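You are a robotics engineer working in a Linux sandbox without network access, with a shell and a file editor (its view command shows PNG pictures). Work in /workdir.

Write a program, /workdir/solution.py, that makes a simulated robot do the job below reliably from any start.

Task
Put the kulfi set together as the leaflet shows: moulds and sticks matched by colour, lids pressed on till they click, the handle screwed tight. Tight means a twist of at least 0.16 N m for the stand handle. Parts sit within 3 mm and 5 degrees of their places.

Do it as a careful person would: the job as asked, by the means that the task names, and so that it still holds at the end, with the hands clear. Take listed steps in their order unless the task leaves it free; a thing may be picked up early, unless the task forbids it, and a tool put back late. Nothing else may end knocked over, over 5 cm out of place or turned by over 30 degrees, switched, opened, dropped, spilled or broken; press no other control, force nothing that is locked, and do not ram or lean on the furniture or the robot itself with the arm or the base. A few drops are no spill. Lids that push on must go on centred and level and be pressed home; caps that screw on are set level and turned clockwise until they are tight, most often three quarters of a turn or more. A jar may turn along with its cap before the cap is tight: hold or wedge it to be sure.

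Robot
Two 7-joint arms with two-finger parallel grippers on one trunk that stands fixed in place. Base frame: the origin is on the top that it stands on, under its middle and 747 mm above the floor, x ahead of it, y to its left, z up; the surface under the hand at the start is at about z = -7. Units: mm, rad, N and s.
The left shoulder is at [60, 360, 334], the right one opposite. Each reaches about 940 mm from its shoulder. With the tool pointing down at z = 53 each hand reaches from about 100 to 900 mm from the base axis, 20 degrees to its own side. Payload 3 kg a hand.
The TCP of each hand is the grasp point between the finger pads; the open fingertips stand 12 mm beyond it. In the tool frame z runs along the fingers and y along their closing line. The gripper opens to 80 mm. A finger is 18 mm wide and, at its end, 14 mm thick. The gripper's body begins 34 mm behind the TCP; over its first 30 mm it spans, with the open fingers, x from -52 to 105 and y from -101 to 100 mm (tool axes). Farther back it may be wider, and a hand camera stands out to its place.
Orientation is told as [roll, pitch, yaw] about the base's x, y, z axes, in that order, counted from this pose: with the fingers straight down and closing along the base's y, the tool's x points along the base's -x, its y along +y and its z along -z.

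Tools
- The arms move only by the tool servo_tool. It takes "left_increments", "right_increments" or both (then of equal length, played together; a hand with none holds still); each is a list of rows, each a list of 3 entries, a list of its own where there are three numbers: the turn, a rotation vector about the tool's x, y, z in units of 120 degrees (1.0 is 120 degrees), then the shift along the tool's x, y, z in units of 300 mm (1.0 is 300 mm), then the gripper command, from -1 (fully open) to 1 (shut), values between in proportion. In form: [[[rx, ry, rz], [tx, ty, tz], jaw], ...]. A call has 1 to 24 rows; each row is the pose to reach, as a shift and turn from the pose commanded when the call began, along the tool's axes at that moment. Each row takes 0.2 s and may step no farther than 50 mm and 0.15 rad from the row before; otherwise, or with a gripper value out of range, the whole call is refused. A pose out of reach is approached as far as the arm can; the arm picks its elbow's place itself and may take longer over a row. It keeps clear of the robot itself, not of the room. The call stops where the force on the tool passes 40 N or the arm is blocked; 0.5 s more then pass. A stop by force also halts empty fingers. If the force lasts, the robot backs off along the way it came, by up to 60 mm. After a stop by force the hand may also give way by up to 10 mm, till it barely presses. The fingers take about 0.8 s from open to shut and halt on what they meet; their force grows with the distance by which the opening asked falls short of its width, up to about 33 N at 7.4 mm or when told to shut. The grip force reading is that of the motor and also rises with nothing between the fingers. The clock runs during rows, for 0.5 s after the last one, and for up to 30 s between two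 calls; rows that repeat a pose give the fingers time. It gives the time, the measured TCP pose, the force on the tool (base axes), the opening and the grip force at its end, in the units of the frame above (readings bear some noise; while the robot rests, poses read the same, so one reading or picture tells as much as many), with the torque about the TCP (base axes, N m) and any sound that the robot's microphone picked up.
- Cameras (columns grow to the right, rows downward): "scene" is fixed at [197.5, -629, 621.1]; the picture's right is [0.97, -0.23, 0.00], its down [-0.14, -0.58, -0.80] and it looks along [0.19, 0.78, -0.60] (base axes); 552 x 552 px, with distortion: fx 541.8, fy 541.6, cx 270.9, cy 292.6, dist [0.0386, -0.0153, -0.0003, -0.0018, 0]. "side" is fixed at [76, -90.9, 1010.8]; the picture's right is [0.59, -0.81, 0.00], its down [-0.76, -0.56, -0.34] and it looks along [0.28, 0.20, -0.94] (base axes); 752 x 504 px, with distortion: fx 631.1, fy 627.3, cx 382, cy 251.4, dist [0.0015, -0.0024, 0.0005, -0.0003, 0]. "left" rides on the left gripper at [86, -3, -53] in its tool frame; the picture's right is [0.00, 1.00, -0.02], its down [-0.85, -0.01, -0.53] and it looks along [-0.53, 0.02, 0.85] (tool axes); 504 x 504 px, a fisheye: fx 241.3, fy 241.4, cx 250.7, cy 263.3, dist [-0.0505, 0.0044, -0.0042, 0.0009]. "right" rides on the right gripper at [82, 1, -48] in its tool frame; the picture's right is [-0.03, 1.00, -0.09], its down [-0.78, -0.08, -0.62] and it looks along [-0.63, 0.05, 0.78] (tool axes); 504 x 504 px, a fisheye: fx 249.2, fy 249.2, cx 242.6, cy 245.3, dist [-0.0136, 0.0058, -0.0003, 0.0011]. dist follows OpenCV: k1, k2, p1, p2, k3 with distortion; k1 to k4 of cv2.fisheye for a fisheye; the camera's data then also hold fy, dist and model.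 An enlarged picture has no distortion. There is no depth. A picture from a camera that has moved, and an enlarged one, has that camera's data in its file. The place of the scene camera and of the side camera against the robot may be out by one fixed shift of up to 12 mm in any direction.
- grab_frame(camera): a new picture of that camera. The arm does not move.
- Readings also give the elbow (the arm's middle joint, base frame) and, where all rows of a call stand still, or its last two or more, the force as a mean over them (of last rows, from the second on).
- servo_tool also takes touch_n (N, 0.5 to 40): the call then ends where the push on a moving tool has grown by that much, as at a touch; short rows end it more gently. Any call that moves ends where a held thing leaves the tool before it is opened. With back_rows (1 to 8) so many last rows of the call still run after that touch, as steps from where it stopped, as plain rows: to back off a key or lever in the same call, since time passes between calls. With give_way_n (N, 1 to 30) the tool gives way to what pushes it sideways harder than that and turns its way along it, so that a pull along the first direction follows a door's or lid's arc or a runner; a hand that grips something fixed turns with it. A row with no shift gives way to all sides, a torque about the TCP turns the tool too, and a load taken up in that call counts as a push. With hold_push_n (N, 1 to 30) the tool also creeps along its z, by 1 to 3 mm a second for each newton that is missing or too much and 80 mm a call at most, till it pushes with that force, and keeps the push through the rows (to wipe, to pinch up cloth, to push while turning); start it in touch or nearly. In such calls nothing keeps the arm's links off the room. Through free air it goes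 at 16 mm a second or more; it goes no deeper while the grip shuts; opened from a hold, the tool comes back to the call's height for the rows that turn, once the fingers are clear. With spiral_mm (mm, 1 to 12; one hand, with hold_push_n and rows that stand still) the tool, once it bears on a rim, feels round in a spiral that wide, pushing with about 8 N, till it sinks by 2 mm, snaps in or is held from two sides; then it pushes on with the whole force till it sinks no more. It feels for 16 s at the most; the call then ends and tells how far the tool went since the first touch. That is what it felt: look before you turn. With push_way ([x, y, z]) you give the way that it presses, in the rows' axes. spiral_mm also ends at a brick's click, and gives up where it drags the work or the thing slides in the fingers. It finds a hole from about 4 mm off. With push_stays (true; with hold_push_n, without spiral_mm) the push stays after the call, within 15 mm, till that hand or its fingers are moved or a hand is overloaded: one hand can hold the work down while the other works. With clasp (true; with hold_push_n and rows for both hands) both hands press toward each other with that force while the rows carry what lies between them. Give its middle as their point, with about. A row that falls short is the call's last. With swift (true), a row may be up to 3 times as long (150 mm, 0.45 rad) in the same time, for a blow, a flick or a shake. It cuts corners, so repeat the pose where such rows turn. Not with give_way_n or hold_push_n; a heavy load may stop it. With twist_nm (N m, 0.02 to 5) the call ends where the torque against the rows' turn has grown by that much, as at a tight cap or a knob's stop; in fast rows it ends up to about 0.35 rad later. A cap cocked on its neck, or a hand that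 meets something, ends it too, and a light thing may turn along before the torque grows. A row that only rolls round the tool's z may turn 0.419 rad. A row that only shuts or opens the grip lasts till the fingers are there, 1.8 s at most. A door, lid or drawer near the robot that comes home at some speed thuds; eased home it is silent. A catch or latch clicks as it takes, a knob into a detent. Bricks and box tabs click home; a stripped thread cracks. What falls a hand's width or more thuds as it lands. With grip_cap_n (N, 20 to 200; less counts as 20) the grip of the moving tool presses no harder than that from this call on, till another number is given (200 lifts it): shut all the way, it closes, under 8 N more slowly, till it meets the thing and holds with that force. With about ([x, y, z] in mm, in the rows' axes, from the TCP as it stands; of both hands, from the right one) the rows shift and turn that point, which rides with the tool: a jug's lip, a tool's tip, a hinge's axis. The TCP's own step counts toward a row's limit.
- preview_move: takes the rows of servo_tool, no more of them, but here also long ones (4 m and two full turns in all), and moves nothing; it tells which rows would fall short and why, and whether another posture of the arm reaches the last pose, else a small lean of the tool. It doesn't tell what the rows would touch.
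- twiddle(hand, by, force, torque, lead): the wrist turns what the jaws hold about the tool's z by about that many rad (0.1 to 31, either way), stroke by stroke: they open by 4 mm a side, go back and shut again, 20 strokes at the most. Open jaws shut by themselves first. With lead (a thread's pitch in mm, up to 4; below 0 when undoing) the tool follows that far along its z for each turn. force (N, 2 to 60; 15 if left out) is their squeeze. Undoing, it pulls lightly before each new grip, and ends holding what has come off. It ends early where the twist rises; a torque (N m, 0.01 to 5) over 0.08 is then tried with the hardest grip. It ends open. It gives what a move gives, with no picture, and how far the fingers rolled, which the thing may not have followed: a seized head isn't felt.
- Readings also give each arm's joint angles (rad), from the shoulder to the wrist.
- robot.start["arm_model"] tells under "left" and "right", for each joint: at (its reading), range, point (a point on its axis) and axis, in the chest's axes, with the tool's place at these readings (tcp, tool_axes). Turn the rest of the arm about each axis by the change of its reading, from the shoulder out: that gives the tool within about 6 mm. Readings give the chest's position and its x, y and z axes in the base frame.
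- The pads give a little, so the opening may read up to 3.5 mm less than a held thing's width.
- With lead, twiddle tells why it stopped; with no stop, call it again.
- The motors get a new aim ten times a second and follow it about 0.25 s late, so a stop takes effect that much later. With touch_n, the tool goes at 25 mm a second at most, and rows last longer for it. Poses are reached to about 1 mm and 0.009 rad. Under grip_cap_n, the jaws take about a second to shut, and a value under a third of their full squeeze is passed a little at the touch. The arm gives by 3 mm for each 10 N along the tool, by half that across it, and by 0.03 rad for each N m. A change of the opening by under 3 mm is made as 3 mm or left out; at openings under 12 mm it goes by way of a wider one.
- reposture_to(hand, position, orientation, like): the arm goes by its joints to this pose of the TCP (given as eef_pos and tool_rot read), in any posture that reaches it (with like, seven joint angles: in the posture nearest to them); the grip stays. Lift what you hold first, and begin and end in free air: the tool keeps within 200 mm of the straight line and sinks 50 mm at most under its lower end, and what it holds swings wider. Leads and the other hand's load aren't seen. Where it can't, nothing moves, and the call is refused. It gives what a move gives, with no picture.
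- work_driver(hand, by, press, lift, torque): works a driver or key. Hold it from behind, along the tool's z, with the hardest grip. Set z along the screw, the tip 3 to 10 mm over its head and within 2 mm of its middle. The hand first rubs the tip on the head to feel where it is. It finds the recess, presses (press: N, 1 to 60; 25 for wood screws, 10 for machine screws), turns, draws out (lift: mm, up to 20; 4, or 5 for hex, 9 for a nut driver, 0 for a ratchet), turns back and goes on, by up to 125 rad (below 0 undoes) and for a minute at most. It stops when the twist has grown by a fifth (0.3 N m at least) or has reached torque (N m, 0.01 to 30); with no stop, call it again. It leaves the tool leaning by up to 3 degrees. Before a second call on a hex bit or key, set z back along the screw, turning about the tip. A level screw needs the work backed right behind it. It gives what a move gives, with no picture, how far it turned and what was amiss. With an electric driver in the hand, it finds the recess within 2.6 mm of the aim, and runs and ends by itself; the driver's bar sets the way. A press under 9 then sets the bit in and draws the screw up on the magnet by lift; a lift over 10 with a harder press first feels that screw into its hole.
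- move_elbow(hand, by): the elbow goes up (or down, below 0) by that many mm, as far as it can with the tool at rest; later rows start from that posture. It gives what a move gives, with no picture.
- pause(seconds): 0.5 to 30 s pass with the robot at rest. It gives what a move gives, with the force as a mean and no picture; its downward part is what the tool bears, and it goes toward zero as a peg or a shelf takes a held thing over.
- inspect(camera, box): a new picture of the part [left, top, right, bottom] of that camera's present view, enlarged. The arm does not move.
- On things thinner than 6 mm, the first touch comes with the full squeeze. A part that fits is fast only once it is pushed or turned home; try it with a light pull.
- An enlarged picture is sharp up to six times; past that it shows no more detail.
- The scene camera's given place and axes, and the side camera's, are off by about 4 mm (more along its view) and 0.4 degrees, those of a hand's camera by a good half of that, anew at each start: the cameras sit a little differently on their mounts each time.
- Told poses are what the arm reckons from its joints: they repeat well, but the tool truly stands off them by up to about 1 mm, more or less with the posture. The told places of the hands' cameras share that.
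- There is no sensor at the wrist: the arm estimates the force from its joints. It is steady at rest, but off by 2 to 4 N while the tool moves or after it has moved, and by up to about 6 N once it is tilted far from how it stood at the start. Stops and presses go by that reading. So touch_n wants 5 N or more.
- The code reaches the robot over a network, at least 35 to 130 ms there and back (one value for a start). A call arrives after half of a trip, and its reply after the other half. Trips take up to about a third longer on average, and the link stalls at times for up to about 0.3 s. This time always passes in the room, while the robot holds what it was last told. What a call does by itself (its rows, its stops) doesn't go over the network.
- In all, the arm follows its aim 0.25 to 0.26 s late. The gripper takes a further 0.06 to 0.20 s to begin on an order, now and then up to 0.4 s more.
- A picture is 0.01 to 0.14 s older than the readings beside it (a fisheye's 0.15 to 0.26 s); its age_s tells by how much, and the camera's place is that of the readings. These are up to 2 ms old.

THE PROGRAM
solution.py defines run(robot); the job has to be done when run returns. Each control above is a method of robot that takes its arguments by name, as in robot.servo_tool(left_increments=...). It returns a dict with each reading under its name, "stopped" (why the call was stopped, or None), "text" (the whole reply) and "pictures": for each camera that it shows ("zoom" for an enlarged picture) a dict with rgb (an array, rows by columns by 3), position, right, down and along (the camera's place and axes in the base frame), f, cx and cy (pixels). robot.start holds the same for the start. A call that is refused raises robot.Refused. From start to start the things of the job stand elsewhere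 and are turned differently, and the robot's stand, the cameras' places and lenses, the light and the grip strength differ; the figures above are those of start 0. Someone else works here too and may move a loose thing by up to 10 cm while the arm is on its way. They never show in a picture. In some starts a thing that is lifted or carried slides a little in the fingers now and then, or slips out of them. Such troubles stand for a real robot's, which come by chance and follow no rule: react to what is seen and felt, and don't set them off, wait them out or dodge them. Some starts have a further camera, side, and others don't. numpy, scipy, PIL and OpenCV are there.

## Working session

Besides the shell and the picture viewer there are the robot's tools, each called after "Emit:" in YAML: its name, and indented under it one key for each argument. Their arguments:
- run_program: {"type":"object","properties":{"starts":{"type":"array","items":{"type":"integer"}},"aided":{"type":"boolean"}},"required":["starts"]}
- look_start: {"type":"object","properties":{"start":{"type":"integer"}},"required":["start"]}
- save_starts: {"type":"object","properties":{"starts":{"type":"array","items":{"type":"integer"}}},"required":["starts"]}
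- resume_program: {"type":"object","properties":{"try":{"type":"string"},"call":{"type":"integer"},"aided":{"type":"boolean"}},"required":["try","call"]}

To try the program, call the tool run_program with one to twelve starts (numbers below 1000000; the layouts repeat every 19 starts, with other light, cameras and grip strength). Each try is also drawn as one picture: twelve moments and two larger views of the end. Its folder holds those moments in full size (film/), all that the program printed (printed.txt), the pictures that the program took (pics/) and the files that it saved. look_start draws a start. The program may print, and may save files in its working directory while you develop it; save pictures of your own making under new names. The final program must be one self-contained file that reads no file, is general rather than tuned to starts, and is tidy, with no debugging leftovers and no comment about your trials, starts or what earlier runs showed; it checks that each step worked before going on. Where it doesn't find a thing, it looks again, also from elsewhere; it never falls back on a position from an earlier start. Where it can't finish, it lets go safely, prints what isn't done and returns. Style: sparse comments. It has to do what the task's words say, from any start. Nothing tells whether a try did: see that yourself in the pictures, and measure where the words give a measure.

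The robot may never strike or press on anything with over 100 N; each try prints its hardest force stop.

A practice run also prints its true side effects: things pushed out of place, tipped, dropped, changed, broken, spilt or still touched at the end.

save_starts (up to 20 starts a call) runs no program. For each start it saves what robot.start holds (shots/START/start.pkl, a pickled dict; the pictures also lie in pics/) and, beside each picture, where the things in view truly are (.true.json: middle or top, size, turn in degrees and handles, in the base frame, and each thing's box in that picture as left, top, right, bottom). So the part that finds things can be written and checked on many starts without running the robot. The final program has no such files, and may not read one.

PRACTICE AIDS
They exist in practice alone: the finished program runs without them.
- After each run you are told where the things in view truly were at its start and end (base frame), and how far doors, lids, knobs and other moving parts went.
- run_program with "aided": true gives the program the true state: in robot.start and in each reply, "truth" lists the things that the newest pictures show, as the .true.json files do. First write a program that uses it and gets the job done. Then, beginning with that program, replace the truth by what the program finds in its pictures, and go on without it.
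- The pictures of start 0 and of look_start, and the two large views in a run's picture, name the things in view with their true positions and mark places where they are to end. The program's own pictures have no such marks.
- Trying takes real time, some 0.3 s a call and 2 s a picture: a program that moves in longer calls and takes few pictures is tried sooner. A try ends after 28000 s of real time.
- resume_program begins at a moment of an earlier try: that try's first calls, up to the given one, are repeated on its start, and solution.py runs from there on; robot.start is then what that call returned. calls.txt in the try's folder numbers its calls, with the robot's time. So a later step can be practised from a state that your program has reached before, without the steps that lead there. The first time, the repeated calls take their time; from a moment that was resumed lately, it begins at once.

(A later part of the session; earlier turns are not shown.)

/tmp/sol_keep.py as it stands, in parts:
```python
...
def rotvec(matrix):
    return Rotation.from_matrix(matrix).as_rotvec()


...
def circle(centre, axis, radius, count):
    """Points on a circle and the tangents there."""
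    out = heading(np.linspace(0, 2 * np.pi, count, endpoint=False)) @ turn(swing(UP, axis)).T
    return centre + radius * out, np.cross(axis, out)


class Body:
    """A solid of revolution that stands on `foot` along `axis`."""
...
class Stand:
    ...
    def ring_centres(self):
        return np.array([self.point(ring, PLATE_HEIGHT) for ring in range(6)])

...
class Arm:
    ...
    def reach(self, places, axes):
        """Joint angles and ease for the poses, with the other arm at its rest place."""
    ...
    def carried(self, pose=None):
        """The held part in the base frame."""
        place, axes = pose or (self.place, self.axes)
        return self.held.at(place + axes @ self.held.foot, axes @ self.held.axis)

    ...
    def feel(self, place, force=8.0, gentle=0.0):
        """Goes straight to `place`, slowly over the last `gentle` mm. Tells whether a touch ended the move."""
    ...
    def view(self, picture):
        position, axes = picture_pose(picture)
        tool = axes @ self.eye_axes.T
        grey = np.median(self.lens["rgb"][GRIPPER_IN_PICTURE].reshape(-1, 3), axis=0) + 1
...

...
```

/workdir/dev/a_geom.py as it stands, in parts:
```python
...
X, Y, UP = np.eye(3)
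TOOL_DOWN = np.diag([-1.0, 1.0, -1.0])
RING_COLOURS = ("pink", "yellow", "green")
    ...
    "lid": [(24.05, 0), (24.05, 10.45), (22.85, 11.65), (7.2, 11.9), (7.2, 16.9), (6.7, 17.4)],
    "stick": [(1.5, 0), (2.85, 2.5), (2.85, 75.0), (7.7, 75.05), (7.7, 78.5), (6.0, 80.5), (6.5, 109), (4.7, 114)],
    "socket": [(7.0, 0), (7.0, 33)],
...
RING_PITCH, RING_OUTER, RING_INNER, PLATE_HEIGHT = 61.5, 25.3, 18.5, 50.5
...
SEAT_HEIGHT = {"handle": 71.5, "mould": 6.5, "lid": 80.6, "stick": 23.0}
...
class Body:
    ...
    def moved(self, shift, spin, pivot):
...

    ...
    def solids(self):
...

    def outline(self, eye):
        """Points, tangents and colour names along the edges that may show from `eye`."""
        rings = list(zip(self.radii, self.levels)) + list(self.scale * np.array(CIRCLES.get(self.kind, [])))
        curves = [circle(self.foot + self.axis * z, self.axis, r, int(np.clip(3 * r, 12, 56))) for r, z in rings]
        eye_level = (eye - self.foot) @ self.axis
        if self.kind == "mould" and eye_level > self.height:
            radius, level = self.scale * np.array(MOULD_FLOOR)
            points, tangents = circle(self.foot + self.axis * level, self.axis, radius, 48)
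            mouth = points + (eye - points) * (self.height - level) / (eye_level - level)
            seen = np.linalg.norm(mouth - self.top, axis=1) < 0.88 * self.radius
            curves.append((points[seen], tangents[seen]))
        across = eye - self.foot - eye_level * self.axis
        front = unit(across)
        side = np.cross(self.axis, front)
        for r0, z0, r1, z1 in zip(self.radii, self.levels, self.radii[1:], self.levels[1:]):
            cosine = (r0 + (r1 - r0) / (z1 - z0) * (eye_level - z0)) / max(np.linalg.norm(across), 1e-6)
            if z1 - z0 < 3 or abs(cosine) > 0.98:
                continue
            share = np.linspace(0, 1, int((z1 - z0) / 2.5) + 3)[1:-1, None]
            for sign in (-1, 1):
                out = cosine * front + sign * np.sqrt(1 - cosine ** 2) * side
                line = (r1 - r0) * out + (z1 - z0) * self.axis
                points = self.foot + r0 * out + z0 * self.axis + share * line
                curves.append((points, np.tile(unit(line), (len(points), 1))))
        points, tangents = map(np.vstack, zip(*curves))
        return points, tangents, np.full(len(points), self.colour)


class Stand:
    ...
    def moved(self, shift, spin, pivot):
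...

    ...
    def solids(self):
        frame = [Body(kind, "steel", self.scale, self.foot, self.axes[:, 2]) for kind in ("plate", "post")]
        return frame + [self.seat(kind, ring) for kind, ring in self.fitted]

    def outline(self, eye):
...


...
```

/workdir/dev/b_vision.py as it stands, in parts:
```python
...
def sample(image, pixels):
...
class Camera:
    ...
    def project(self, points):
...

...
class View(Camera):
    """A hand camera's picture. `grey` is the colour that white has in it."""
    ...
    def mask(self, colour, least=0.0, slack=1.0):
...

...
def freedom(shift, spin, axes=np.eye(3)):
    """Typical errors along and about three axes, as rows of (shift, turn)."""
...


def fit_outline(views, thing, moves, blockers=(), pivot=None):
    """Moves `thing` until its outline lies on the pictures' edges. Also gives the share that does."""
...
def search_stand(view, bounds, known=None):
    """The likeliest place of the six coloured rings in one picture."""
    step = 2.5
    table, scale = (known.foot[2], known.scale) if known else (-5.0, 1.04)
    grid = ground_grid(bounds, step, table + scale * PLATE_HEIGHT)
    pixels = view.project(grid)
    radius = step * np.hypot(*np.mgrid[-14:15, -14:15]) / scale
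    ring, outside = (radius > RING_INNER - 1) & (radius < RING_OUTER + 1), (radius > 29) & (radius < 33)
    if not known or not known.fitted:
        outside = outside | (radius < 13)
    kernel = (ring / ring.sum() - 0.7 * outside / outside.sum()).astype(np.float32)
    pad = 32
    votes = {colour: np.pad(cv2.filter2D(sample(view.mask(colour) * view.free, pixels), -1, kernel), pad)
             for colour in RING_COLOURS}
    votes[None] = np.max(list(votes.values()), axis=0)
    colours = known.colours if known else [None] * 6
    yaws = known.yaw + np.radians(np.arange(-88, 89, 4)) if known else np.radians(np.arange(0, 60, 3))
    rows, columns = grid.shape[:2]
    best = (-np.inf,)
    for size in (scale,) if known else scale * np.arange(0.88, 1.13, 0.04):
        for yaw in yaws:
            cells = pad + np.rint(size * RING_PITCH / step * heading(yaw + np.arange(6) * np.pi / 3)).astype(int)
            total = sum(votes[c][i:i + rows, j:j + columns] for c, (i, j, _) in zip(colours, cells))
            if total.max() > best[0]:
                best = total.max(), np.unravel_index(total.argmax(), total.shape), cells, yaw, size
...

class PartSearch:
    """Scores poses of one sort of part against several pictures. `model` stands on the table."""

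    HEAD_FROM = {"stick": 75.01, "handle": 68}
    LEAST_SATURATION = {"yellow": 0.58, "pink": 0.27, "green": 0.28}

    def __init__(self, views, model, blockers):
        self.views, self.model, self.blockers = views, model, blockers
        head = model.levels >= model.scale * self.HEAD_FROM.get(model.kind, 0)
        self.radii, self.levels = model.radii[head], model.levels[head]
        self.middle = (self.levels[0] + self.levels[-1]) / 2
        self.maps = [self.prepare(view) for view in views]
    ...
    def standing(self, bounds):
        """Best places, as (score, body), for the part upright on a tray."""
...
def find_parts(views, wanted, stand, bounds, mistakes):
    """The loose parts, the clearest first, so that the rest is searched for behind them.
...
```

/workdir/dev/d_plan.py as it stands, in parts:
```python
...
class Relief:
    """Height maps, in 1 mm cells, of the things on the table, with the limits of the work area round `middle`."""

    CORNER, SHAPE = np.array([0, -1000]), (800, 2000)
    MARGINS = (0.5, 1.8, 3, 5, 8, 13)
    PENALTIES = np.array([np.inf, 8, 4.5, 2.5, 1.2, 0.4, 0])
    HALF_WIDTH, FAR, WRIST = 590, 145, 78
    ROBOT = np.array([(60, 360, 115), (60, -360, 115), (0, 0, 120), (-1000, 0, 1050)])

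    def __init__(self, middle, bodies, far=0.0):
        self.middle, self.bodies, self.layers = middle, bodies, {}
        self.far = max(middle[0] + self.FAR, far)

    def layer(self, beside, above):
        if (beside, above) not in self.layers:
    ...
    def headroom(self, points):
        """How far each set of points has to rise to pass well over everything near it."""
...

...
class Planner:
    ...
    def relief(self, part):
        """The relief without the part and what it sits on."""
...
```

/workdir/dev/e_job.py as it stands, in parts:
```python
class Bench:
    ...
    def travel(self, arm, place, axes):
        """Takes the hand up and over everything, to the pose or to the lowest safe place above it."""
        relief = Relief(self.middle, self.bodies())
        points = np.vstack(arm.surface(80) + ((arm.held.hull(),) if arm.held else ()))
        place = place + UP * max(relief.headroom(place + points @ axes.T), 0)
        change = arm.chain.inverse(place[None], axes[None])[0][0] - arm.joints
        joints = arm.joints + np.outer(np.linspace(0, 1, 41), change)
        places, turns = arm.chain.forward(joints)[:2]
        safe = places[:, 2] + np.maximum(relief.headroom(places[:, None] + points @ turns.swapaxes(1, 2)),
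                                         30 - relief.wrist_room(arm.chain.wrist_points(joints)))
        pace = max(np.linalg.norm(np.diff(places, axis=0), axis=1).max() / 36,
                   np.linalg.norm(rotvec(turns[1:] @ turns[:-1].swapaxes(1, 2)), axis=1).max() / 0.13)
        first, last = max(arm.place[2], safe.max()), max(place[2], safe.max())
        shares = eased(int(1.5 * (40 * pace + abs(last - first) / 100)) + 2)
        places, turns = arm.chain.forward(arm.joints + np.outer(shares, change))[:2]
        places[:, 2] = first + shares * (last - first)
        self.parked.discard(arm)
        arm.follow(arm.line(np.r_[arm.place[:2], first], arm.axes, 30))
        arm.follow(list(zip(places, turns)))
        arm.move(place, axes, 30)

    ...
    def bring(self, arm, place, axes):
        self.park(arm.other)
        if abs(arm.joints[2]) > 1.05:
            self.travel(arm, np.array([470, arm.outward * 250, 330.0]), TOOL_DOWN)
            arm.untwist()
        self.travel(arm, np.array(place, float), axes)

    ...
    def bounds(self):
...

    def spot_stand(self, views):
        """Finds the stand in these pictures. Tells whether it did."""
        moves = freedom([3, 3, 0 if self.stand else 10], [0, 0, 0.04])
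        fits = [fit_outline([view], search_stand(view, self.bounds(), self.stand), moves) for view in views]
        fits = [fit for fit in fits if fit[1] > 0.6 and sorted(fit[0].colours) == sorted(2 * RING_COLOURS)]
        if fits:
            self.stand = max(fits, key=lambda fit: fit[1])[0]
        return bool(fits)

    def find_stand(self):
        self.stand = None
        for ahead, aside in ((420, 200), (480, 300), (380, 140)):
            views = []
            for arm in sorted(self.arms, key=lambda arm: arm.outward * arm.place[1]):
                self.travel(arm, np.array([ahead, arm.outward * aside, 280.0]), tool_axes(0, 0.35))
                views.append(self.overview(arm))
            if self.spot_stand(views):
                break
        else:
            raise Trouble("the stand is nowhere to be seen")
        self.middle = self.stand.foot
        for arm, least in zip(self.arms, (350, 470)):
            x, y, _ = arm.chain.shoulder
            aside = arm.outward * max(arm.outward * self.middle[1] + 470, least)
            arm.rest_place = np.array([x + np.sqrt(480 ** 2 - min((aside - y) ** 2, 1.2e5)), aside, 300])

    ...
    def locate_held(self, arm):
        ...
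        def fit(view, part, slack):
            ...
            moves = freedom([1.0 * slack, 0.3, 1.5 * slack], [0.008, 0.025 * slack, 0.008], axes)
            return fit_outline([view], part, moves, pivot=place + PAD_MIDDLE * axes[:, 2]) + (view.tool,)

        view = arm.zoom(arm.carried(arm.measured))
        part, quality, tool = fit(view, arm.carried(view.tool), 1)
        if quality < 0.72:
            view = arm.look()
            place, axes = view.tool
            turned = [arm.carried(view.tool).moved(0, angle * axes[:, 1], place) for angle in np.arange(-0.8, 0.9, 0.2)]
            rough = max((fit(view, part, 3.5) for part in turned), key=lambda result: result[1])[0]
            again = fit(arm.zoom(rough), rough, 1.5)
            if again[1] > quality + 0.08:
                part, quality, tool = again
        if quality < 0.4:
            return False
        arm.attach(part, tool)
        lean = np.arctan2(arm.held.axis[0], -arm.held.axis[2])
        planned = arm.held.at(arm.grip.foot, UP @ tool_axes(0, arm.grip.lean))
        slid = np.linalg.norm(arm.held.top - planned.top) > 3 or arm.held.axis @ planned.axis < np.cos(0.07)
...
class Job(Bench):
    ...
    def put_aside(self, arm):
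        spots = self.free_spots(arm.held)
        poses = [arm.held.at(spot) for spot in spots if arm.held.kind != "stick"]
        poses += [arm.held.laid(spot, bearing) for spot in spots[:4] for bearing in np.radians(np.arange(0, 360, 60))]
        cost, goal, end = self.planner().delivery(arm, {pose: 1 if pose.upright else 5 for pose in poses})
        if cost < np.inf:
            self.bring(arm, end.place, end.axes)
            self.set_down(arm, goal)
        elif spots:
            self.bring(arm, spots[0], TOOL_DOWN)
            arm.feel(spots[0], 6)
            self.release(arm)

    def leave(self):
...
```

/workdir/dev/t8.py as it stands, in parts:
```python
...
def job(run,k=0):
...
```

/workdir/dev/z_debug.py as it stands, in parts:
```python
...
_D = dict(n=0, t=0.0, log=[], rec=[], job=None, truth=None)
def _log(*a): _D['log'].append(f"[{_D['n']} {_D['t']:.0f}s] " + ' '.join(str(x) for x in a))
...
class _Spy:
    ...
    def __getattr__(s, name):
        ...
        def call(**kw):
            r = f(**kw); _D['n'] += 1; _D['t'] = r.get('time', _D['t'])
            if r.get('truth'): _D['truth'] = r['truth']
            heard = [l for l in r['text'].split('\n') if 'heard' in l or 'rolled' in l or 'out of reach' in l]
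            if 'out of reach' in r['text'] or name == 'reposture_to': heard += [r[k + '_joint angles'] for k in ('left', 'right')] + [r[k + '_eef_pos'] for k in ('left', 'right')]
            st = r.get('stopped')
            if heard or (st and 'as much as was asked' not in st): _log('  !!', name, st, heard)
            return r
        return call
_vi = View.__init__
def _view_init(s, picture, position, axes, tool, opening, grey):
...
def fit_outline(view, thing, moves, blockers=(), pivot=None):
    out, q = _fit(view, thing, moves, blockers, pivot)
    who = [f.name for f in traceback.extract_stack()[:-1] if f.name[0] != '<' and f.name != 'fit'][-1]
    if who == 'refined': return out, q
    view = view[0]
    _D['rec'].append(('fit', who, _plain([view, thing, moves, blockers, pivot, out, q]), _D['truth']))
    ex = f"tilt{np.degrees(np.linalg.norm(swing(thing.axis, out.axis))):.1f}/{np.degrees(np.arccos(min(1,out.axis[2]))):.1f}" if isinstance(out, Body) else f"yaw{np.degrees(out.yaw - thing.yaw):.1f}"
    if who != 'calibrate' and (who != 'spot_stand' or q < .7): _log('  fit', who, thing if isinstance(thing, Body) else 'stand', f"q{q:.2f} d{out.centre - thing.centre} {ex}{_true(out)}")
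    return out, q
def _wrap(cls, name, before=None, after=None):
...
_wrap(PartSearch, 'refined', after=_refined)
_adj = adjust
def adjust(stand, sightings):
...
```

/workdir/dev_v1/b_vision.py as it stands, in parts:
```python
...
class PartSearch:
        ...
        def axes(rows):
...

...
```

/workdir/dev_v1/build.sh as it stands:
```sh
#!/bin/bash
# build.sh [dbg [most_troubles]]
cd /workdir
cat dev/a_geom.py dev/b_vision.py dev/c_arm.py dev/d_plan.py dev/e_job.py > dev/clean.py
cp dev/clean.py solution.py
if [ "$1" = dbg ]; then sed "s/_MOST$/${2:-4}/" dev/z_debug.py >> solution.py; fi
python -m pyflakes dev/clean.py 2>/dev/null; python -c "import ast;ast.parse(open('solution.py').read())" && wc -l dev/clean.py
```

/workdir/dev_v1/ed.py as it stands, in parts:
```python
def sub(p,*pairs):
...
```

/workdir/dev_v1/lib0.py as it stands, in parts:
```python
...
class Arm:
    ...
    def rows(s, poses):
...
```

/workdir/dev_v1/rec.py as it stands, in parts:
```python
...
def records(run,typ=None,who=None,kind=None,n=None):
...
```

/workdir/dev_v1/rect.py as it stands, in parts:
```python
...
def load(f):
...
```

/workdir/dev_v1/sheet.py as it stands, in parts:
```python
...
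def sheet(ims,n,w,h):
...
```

```bash
cd /workdir
cat > /tmp/e.py <<'E'
import sys; sys.path.insert(0,'dev')
from ed import *
sub('a_geom.py',('''[(1.5, 0), (2.85, 2.5), (2.85, 75.0), (7.7, 75.05), (7.7, 78.5), (6.0, 80.5), (6.5, 109), (4.7, 114)]''','''[(1.5, 0), (2.9, 2.7), (2.9, 75.3), (7.7, 75.35), (7.7, 78.3), (6.0, 80.3), (6.6, 109), (4.8, 114)]'''),
('''        points, tangents = map(np.vstack, zip(*curves))
        return points, tangents, np.repeat(self.colours, 2 * count)''','''        rings = (*map(np.vstack, zip(*curves)), np.repeat(self.colours, 2 * count))
        lids = [body.outline(eye) for body in self.solids() if body.kind == "lid"]
        return tuple(map(np.concatenate, zip(rings, *lids)))'''),
('''for kind, ring in self.fitted]''','''for kind, ring in sorted(self.fitted)]'''))
sub('b_vision.py',('"stick": 75.01','"stick": 75.32'),
('''    colours = known.colours if known else [None] * 6
''','''    colours = [None] * 6
    if known:
        colours = ["white" if ("lid", ring) in known.fitted else colour for ring, colour in enumerate(known.colours)]
        tops = view.project(grid + scale * (SEAT_HEIGHT["lid"] + 11 - PLATE_HEIGHT) * UP)
        votes["white"] = vote(np.log(sample(view.rgb, tops).min(2) + 10), radius < 22, around).clip(0, 1)
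'''),
('''    ring, outside = (radius > RING_INNER - 1) & (radius < RING_OUTER + 1), (radius > 29) & (radius < 33)
    if not known or not known.fitted:
        outside = outside | (radius < 13)
    kernel = (ring / ring.sum() - 0.7 * outside / outside.sum()).astype(np.float32)
    pad = 32
    votes = {colour: np.pad(cv2.filter2D(sample(view.mask(colour) * view.free, pixels), -1, kernel), pad)
             for colour in RING_COLOURS}
''','''    band, around = (radius > RING_INNER - 1) & (radius < RING_OUTER + 1), (radius > 29) & (radius < 33)
    bare = around if known and known.fitted else around | (radius < 13)

    def vote(image, inside, outside):
        return np.pad(cv2.filter2D(image, -1, (inside / inside.sum() - outside / outside.sum()).astype(np.float32)), pad)

    votes = {colour: vote(sample(view.mask(colour) * view.free, pixels), band, bare) for colour in RING_COLOURS}
'''),('''    step = 2.5
''','''    step, pad = 2.5, 32
'''),('The likeliest place of the six coloured rings in one picture.','The likeliest place in one picture of the six coloured rings, or of the lids that cover them.'))
sub('d_plan.py',('HALF_WIDTH, FAR, WRIST = 590, 145, 78','HALF_WIDTH, FAR, CEILING, WRIST = 590, 145, 345, 78'))
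sub('e_job.py',('''        place = place + UP * max(relief.headroom(place + points @ axes.T), 0)
''','''        ceiling = self.middle[2] + relief.CEILING
        place = place + UP * np.clip(relief.headroom(place + points @ axes.T), 0, ceiling - place[2])
'''),('''        first, last = max(arm.place[2], safe.max()), max(place[2], safe.max())
''','''        first, last = np.clip([arm.place[2], place[2]], safe.max(), ceiling)
'''),('np.array([470, arm.outward * 250, 330.0])','np.array([440, arm.outward * 250, 320.0])'),
('np.sqrt(480 ** 2 - min((aside - y) ** 2, 1.2e5))','np.sqrt(420 ** 2 - min((aside - y) ** 2, 1.2e5))'),
('''        fits = [fit_outline([view], search_stand(view, self.bounds(), self.stand), moves) for view in views]
''','''        fits = [fit_outline([view], guess, moves) for view in views
                for guess in (search_stand(view, self.bounds(), self.stand), self.stand) if guess]
'''),
('''            turned = [arm.carried(view.tool).moved(0, angle * axes[:, 1], place) for angle in np.arange(-0.8, 0.9, 0.2)]
            rough = max((fit(view, part, 3.5) for part in turned), key=lambda result: result[1])[0]
''','''            before = arm.carried(view.tool)
            guesses = [before.moved(-slide * before.axis, 0 * UP, place).moved(0, angle * axes[:, 1], place)
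                       for angle in np.arange(-0.8, 0.9, 0.2) for slide in np.arange(0, before.height / 3, 10)]
            rough = max((fit(view, guess, 3.5) for guess in guesses), key=lambda result: result[1])[0]
'''),
('''        elif spots:
            self.bring(arm, spots[0], TOOL_DOWN)
            arm.feel(spots[0], 6)
''','''        elif spots:
            spot = spots[arm.reach(spots + 100 * UP, np.tile(TOOL_DOWN, (len(spots), 1, 1)))[1].argmax()]
            self.bring(arm, spot, TOOL_DOWN)
            arm.feel(spot, 6)
'''))
sub('z_debug.py',('''            r = f(**kw);''','''            if _D.get('drop') and name == 'servo_tool': _drop(kw)
            r = f(**kw);'''),
('''_vi = View.__init__''','''_RNG = np.random.default_rng()
def _drop(kw):
    arm, left = _D['drop']; rows = kw.get(arm.side + '_increments')
    if rows is None: return
    if not arm.held: _D['drop'] = None
    elif left < len(rows):
        for row in rows[left:]: row[2] = 1 - (arm.width + 6) / 40
        _D['drop'] = None; _log('DROP', arm.held, arm.place)
    else: _D['drop'] = arm, left - len(rows)
_vi = View.__init__'''),
('''    if who == 'refined': return out, q
''','''    if who == 'refined' or (who == 'locate_held' and view[0].fisheye is not None): return out, q
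'''),(" and (who != 'spot_stand' or q < .7)"," and who != 'spot_stand'"),
("if heard or (st and 'as much as was asked' not in st): _log('  !!', name, st, heard)","st = st and 'as much as was asked' not in st and st.split('; the commanded')[0]\n            if heard or st: _log('  !!', name, st or '', heard)"),
('''_adj = adjust''','''def _fetched(s, r, plan):
    k = plan.part.kind
    if plan.arm.held and plan.part.upright and _D.get('n' + k, 0) < 3 and _RNG.random() < _DROP.get(k, 0):
        _D['n' + k] = _D.get('n' + k, 0) + 1 + 2 * (k == 'handle'); _D['drop'] = plan.arm, int(_RNG.integers(0, 32))
_wrap(Job, 'fetch', after=_fetched)
_DROP = dict(_ODDS)
_adj = adjust'''))
sub('build.sh',('"s/_MOST$/${2:-4}/"','"s/_MOST$/${2:-4}/;s/_ODDS/$3/"'))
E
python /tmp/e.py; dev/build.sh dbg 6; cat > dev/t11.py <<'E'
# stand search + part finding on recorded surveys
from t8 import *
for run in sys.argv[1:]:
    qs=[]
    for w,(v,thing,moves,bl,pivot,out,q),truth in records(run,'fit',who='locate_stand'):
        if len(thing.fitted)>10:
            o,q2=fit_outline([v],thing,moves,bl); qs.append((round(q2,2),round(q,2),v.n,round(np.linalg.norm(o.foot-out.foot),1)))
    print(run,sorted(qs)[:3],np.median([q[0] for q in qs]))
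    for k in range(sum(1 for r in pickle.load(open(f'{run}/rec.pkl','rb')) if r[0]=='survey')):
        J=job(run,k); V=J.views[:6]; o=[]
        for v in V:
            s,q=fit_outline([v],search_stand(v,J.bounds(),J.stand),freedom([3,3,0],[0,0,.04])); o.append(f'{q:.2f}'+'!'*int(np.linalg.norm(s.foot-J.stand.foot)>4 or abs(s.yaw-J.stand.yaw)>.05))
        st,fa=find_parts(V,J.want,J.stand,J.bounds(),[])
        print('  ',len(J.stand.fitted),*o,dict(Counter(J.want)-Counter((p.kind,p.colour) for p in st+fa)),[str(p) for p in fa])
E
export OMP_NUM_THREADS=1; (python dev/t11.py runs/015_start{1,3,6} > /tmp/a.txt & python dev/t11.py runs/015_start{11,13,16} >/tmp/b.txt; wait; cat /tmp/a.txt /tmp/b.txt | sed 's/np.float64//g')
```

```text
1573 dev/clean.py
runs/015_start1 [(0.8, 0.91, 828, (0.8)), (0.82, 0.88, 815, (0.6)), (0.87, 0.47, 893, (0.9))] 0.87
   0 0.98 0.96 0.98 0.95 0.97 0.99 {} []
   1 0.99 0.95 0.95 0.97 0.96 0.96 {} ['pink mould']
   6 0.99 0.96 0.88 0.91 0.98 0.99 {} ['pink mould']
runs/015_start3 [(0.85, 0.7, 719, (0.9)), (0.86, 0.92, 591, (0.6)), (0.87, 0.92, 732, (0.7))] 0.88
   0 0.99 0.97 0.97 0.97 0.97 1.00 {} []
   17 0.52! 0.86! 0.87! 0.86! 0.89! 0.92! {} []
   17 0.53! 0.89 0.86! 0.89! 0.90 0.89 {} []
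   17 0.55! 0.87! 0.86! 0.87! 0.89! 0.90! {} []
   17 0.55! 0.88 0.86! 0.87! 0.89! 0.89! {} []
runs/015_start6 [(0.84, 0.27, 873, (0.5)), (0.84, 0.5, 796, (0.2)), (0.84, 0.75, 682, (0.4))] 0.87
   0 0.99 0.97 0.96 0.96 0.97 1.00 {} []
   14 0.85! 0.87 0.82! 0.86! 0.85! 0.87! {} []
   14 0.82! 0.85! 0.82 0.85! 0.85! 0.89 {} []
   15 0.82! 0.83! 0.82 0.86! 0.83! 0.89 {} []
runs/015_start11 [(0.78, 0.9, 645, (0.7)), (0.82, 0.53, 859, (0.8)), (0.82, 0.92, 717, (0.6))] 0.85
   0 0.95 0.96 0.89 0.97 0.97 0.99 {} []
   2 0.92 0.96 0.89 0.99 0.99 0.98 {} []
   15 0.81! 0.82! 0.84! 0.00! 0.86! 0.86! {} []
   18 0.24! 0.88! 0.00! 0.86! 0.84! 0.26! {} []
runs/015_start13 [(0.83, 0.83, 865, (0.6)), (0.85, 0.48, 929, (0.8)), (0.85, 0.73, 774, (0.8))] 0.86
   0 0.99 0.96 0.96 0.96 0.98 0.98 {} []
   1 0.99 0.97 0.94 0.95 0.97 0.98 {} ['pink mould']
   16 0.82! 0.85! 0.86! 0.88! 0.88! 0.90! {} []
runs/015_start16 [(0.79, 0.83, 819, (0.5)), (0.84, 0.73, 806, (0.6)), (0.85, 0.77, 1030, (0.4))] 0.86
   0 0.99 0.98 0.99 0.93 0.98 0.99 {('stick', 'yellow'): 1} []
   9 0.86 0.89 0.86 0.83 0.86 0.87 {('stick', 'yellow'): 1} []
```

```bash
cd /workdir && cat > /tmp/e.py <<'E'
import sys; sys.path.insert(0,'dev')
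from ed import *
sub('b_vision.py',('''class PartSearch:''','''def colour_match(views, stand):
    """How much of each ring shows in its colour. Under their lids, the rings differ in nothing else."""
    rings = [circle(centre, UP, stand.scale * (RING_INNER + RING_OUTER) / 2, 24)[0] for centre in stand.ring_centres()]
    return sum(sample(view.mask(colour) * view.free, view.project(ring)).mean()
               for view in views for ring, colour in zip(rings, stand.colours))


class PartSearch:'''))
sub('e_job.py',('''            self.stand = max(fits, key=lambda fit: fit[1])[0]
''','''            best = max(fits, key=lambda fit: fit[1])[0]
            steps = np.rint(rotvec((self.stand or best).axes @ best.axes.T)[2] * 3 / np.pi) + np.arange(-1, 2)
            turned = [best.moved(0, UP * step * np.pi / 3, best.foot) for step in steps]
            self.stand = max(turned, key=lambda stand: colour_match(views, stand))
'''))
E
python /tmp/e.py; dev/build.sh dbg 22 "handle=.5,mould=.35,lid=.4,stick=.4"; cat > /tmp/t.py <<'E'
import sys; sys.path.insert(0,'dev')
from t8 import *
for run,k in (('3',1),('6',3),('11',3),('13',2),('16',1)):
    J=job('runs/015_start'+run,k); s=J.stand
    print([round(float(colour_match(J.views,s.moved(0,UP*i*np.pi/3,s.foot))),1) for i in (-1,0,1)],J.spot_stand(J.views),round(J.stand.yaw-s.yaw,3))
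J=job('runs/015_start16',0); V=J.views[:6]
S=PartSearch(V,Body('stick','yellow',J.stand.scale,J.stand.foot),J.stand.solids()); print([(round(float(a),2),b.foot) for a,b in S.standing(J.bounds())])
ims=[]
for v,m in zip(V,S.maps):
    u=v.project(np.array([504,430,80.])).astype(int)
    f=lambda im:cv2.getRectSubPix(im,(200,100),tuple(map(float,u)))
    ims.append(np.vstack([f(v.raw[...,::-1].copy()),f(np.dstack([m[0]*255]*3).astype(np.uint8))]))
cv2.imwrite('my/a.png',sheet(ims,3,400,400))
E
OMP_NUM_THREADS=1 python /tmp/t.py
```

```text
1583 dev/clean.py
[1.1, 14.8, 0.0] True 0.007
[0.4, 13.1, 0.3] True 0.005
[1.2, 13.6, 0.0] True 0.007
[0.4, 14.4, 0.3] True 0.002
[0.9, 46.3, 2.5] True -0.002
[(0.92, array([508., 498.,   1.])), (0.68, array([ 327., -177.,    1.])), (0.69, array([344., -72.,   1.])), (0.62, array([321., -82.,   1.])), (0.61, array([321., -68.,   1.])), (0.62, array([ 307., -159.,    1.])), (0.58, array([ 310., -176.,    1.])), (0.56, array([ 325., -160.,    1.])), (0.55, array([501., 367.,   1.])), (0.54, array([337., -50.,   1.])), (0.52, array([334., -85.,   1.])), (0.51, array([ 326., -127.,    1.]))]
```

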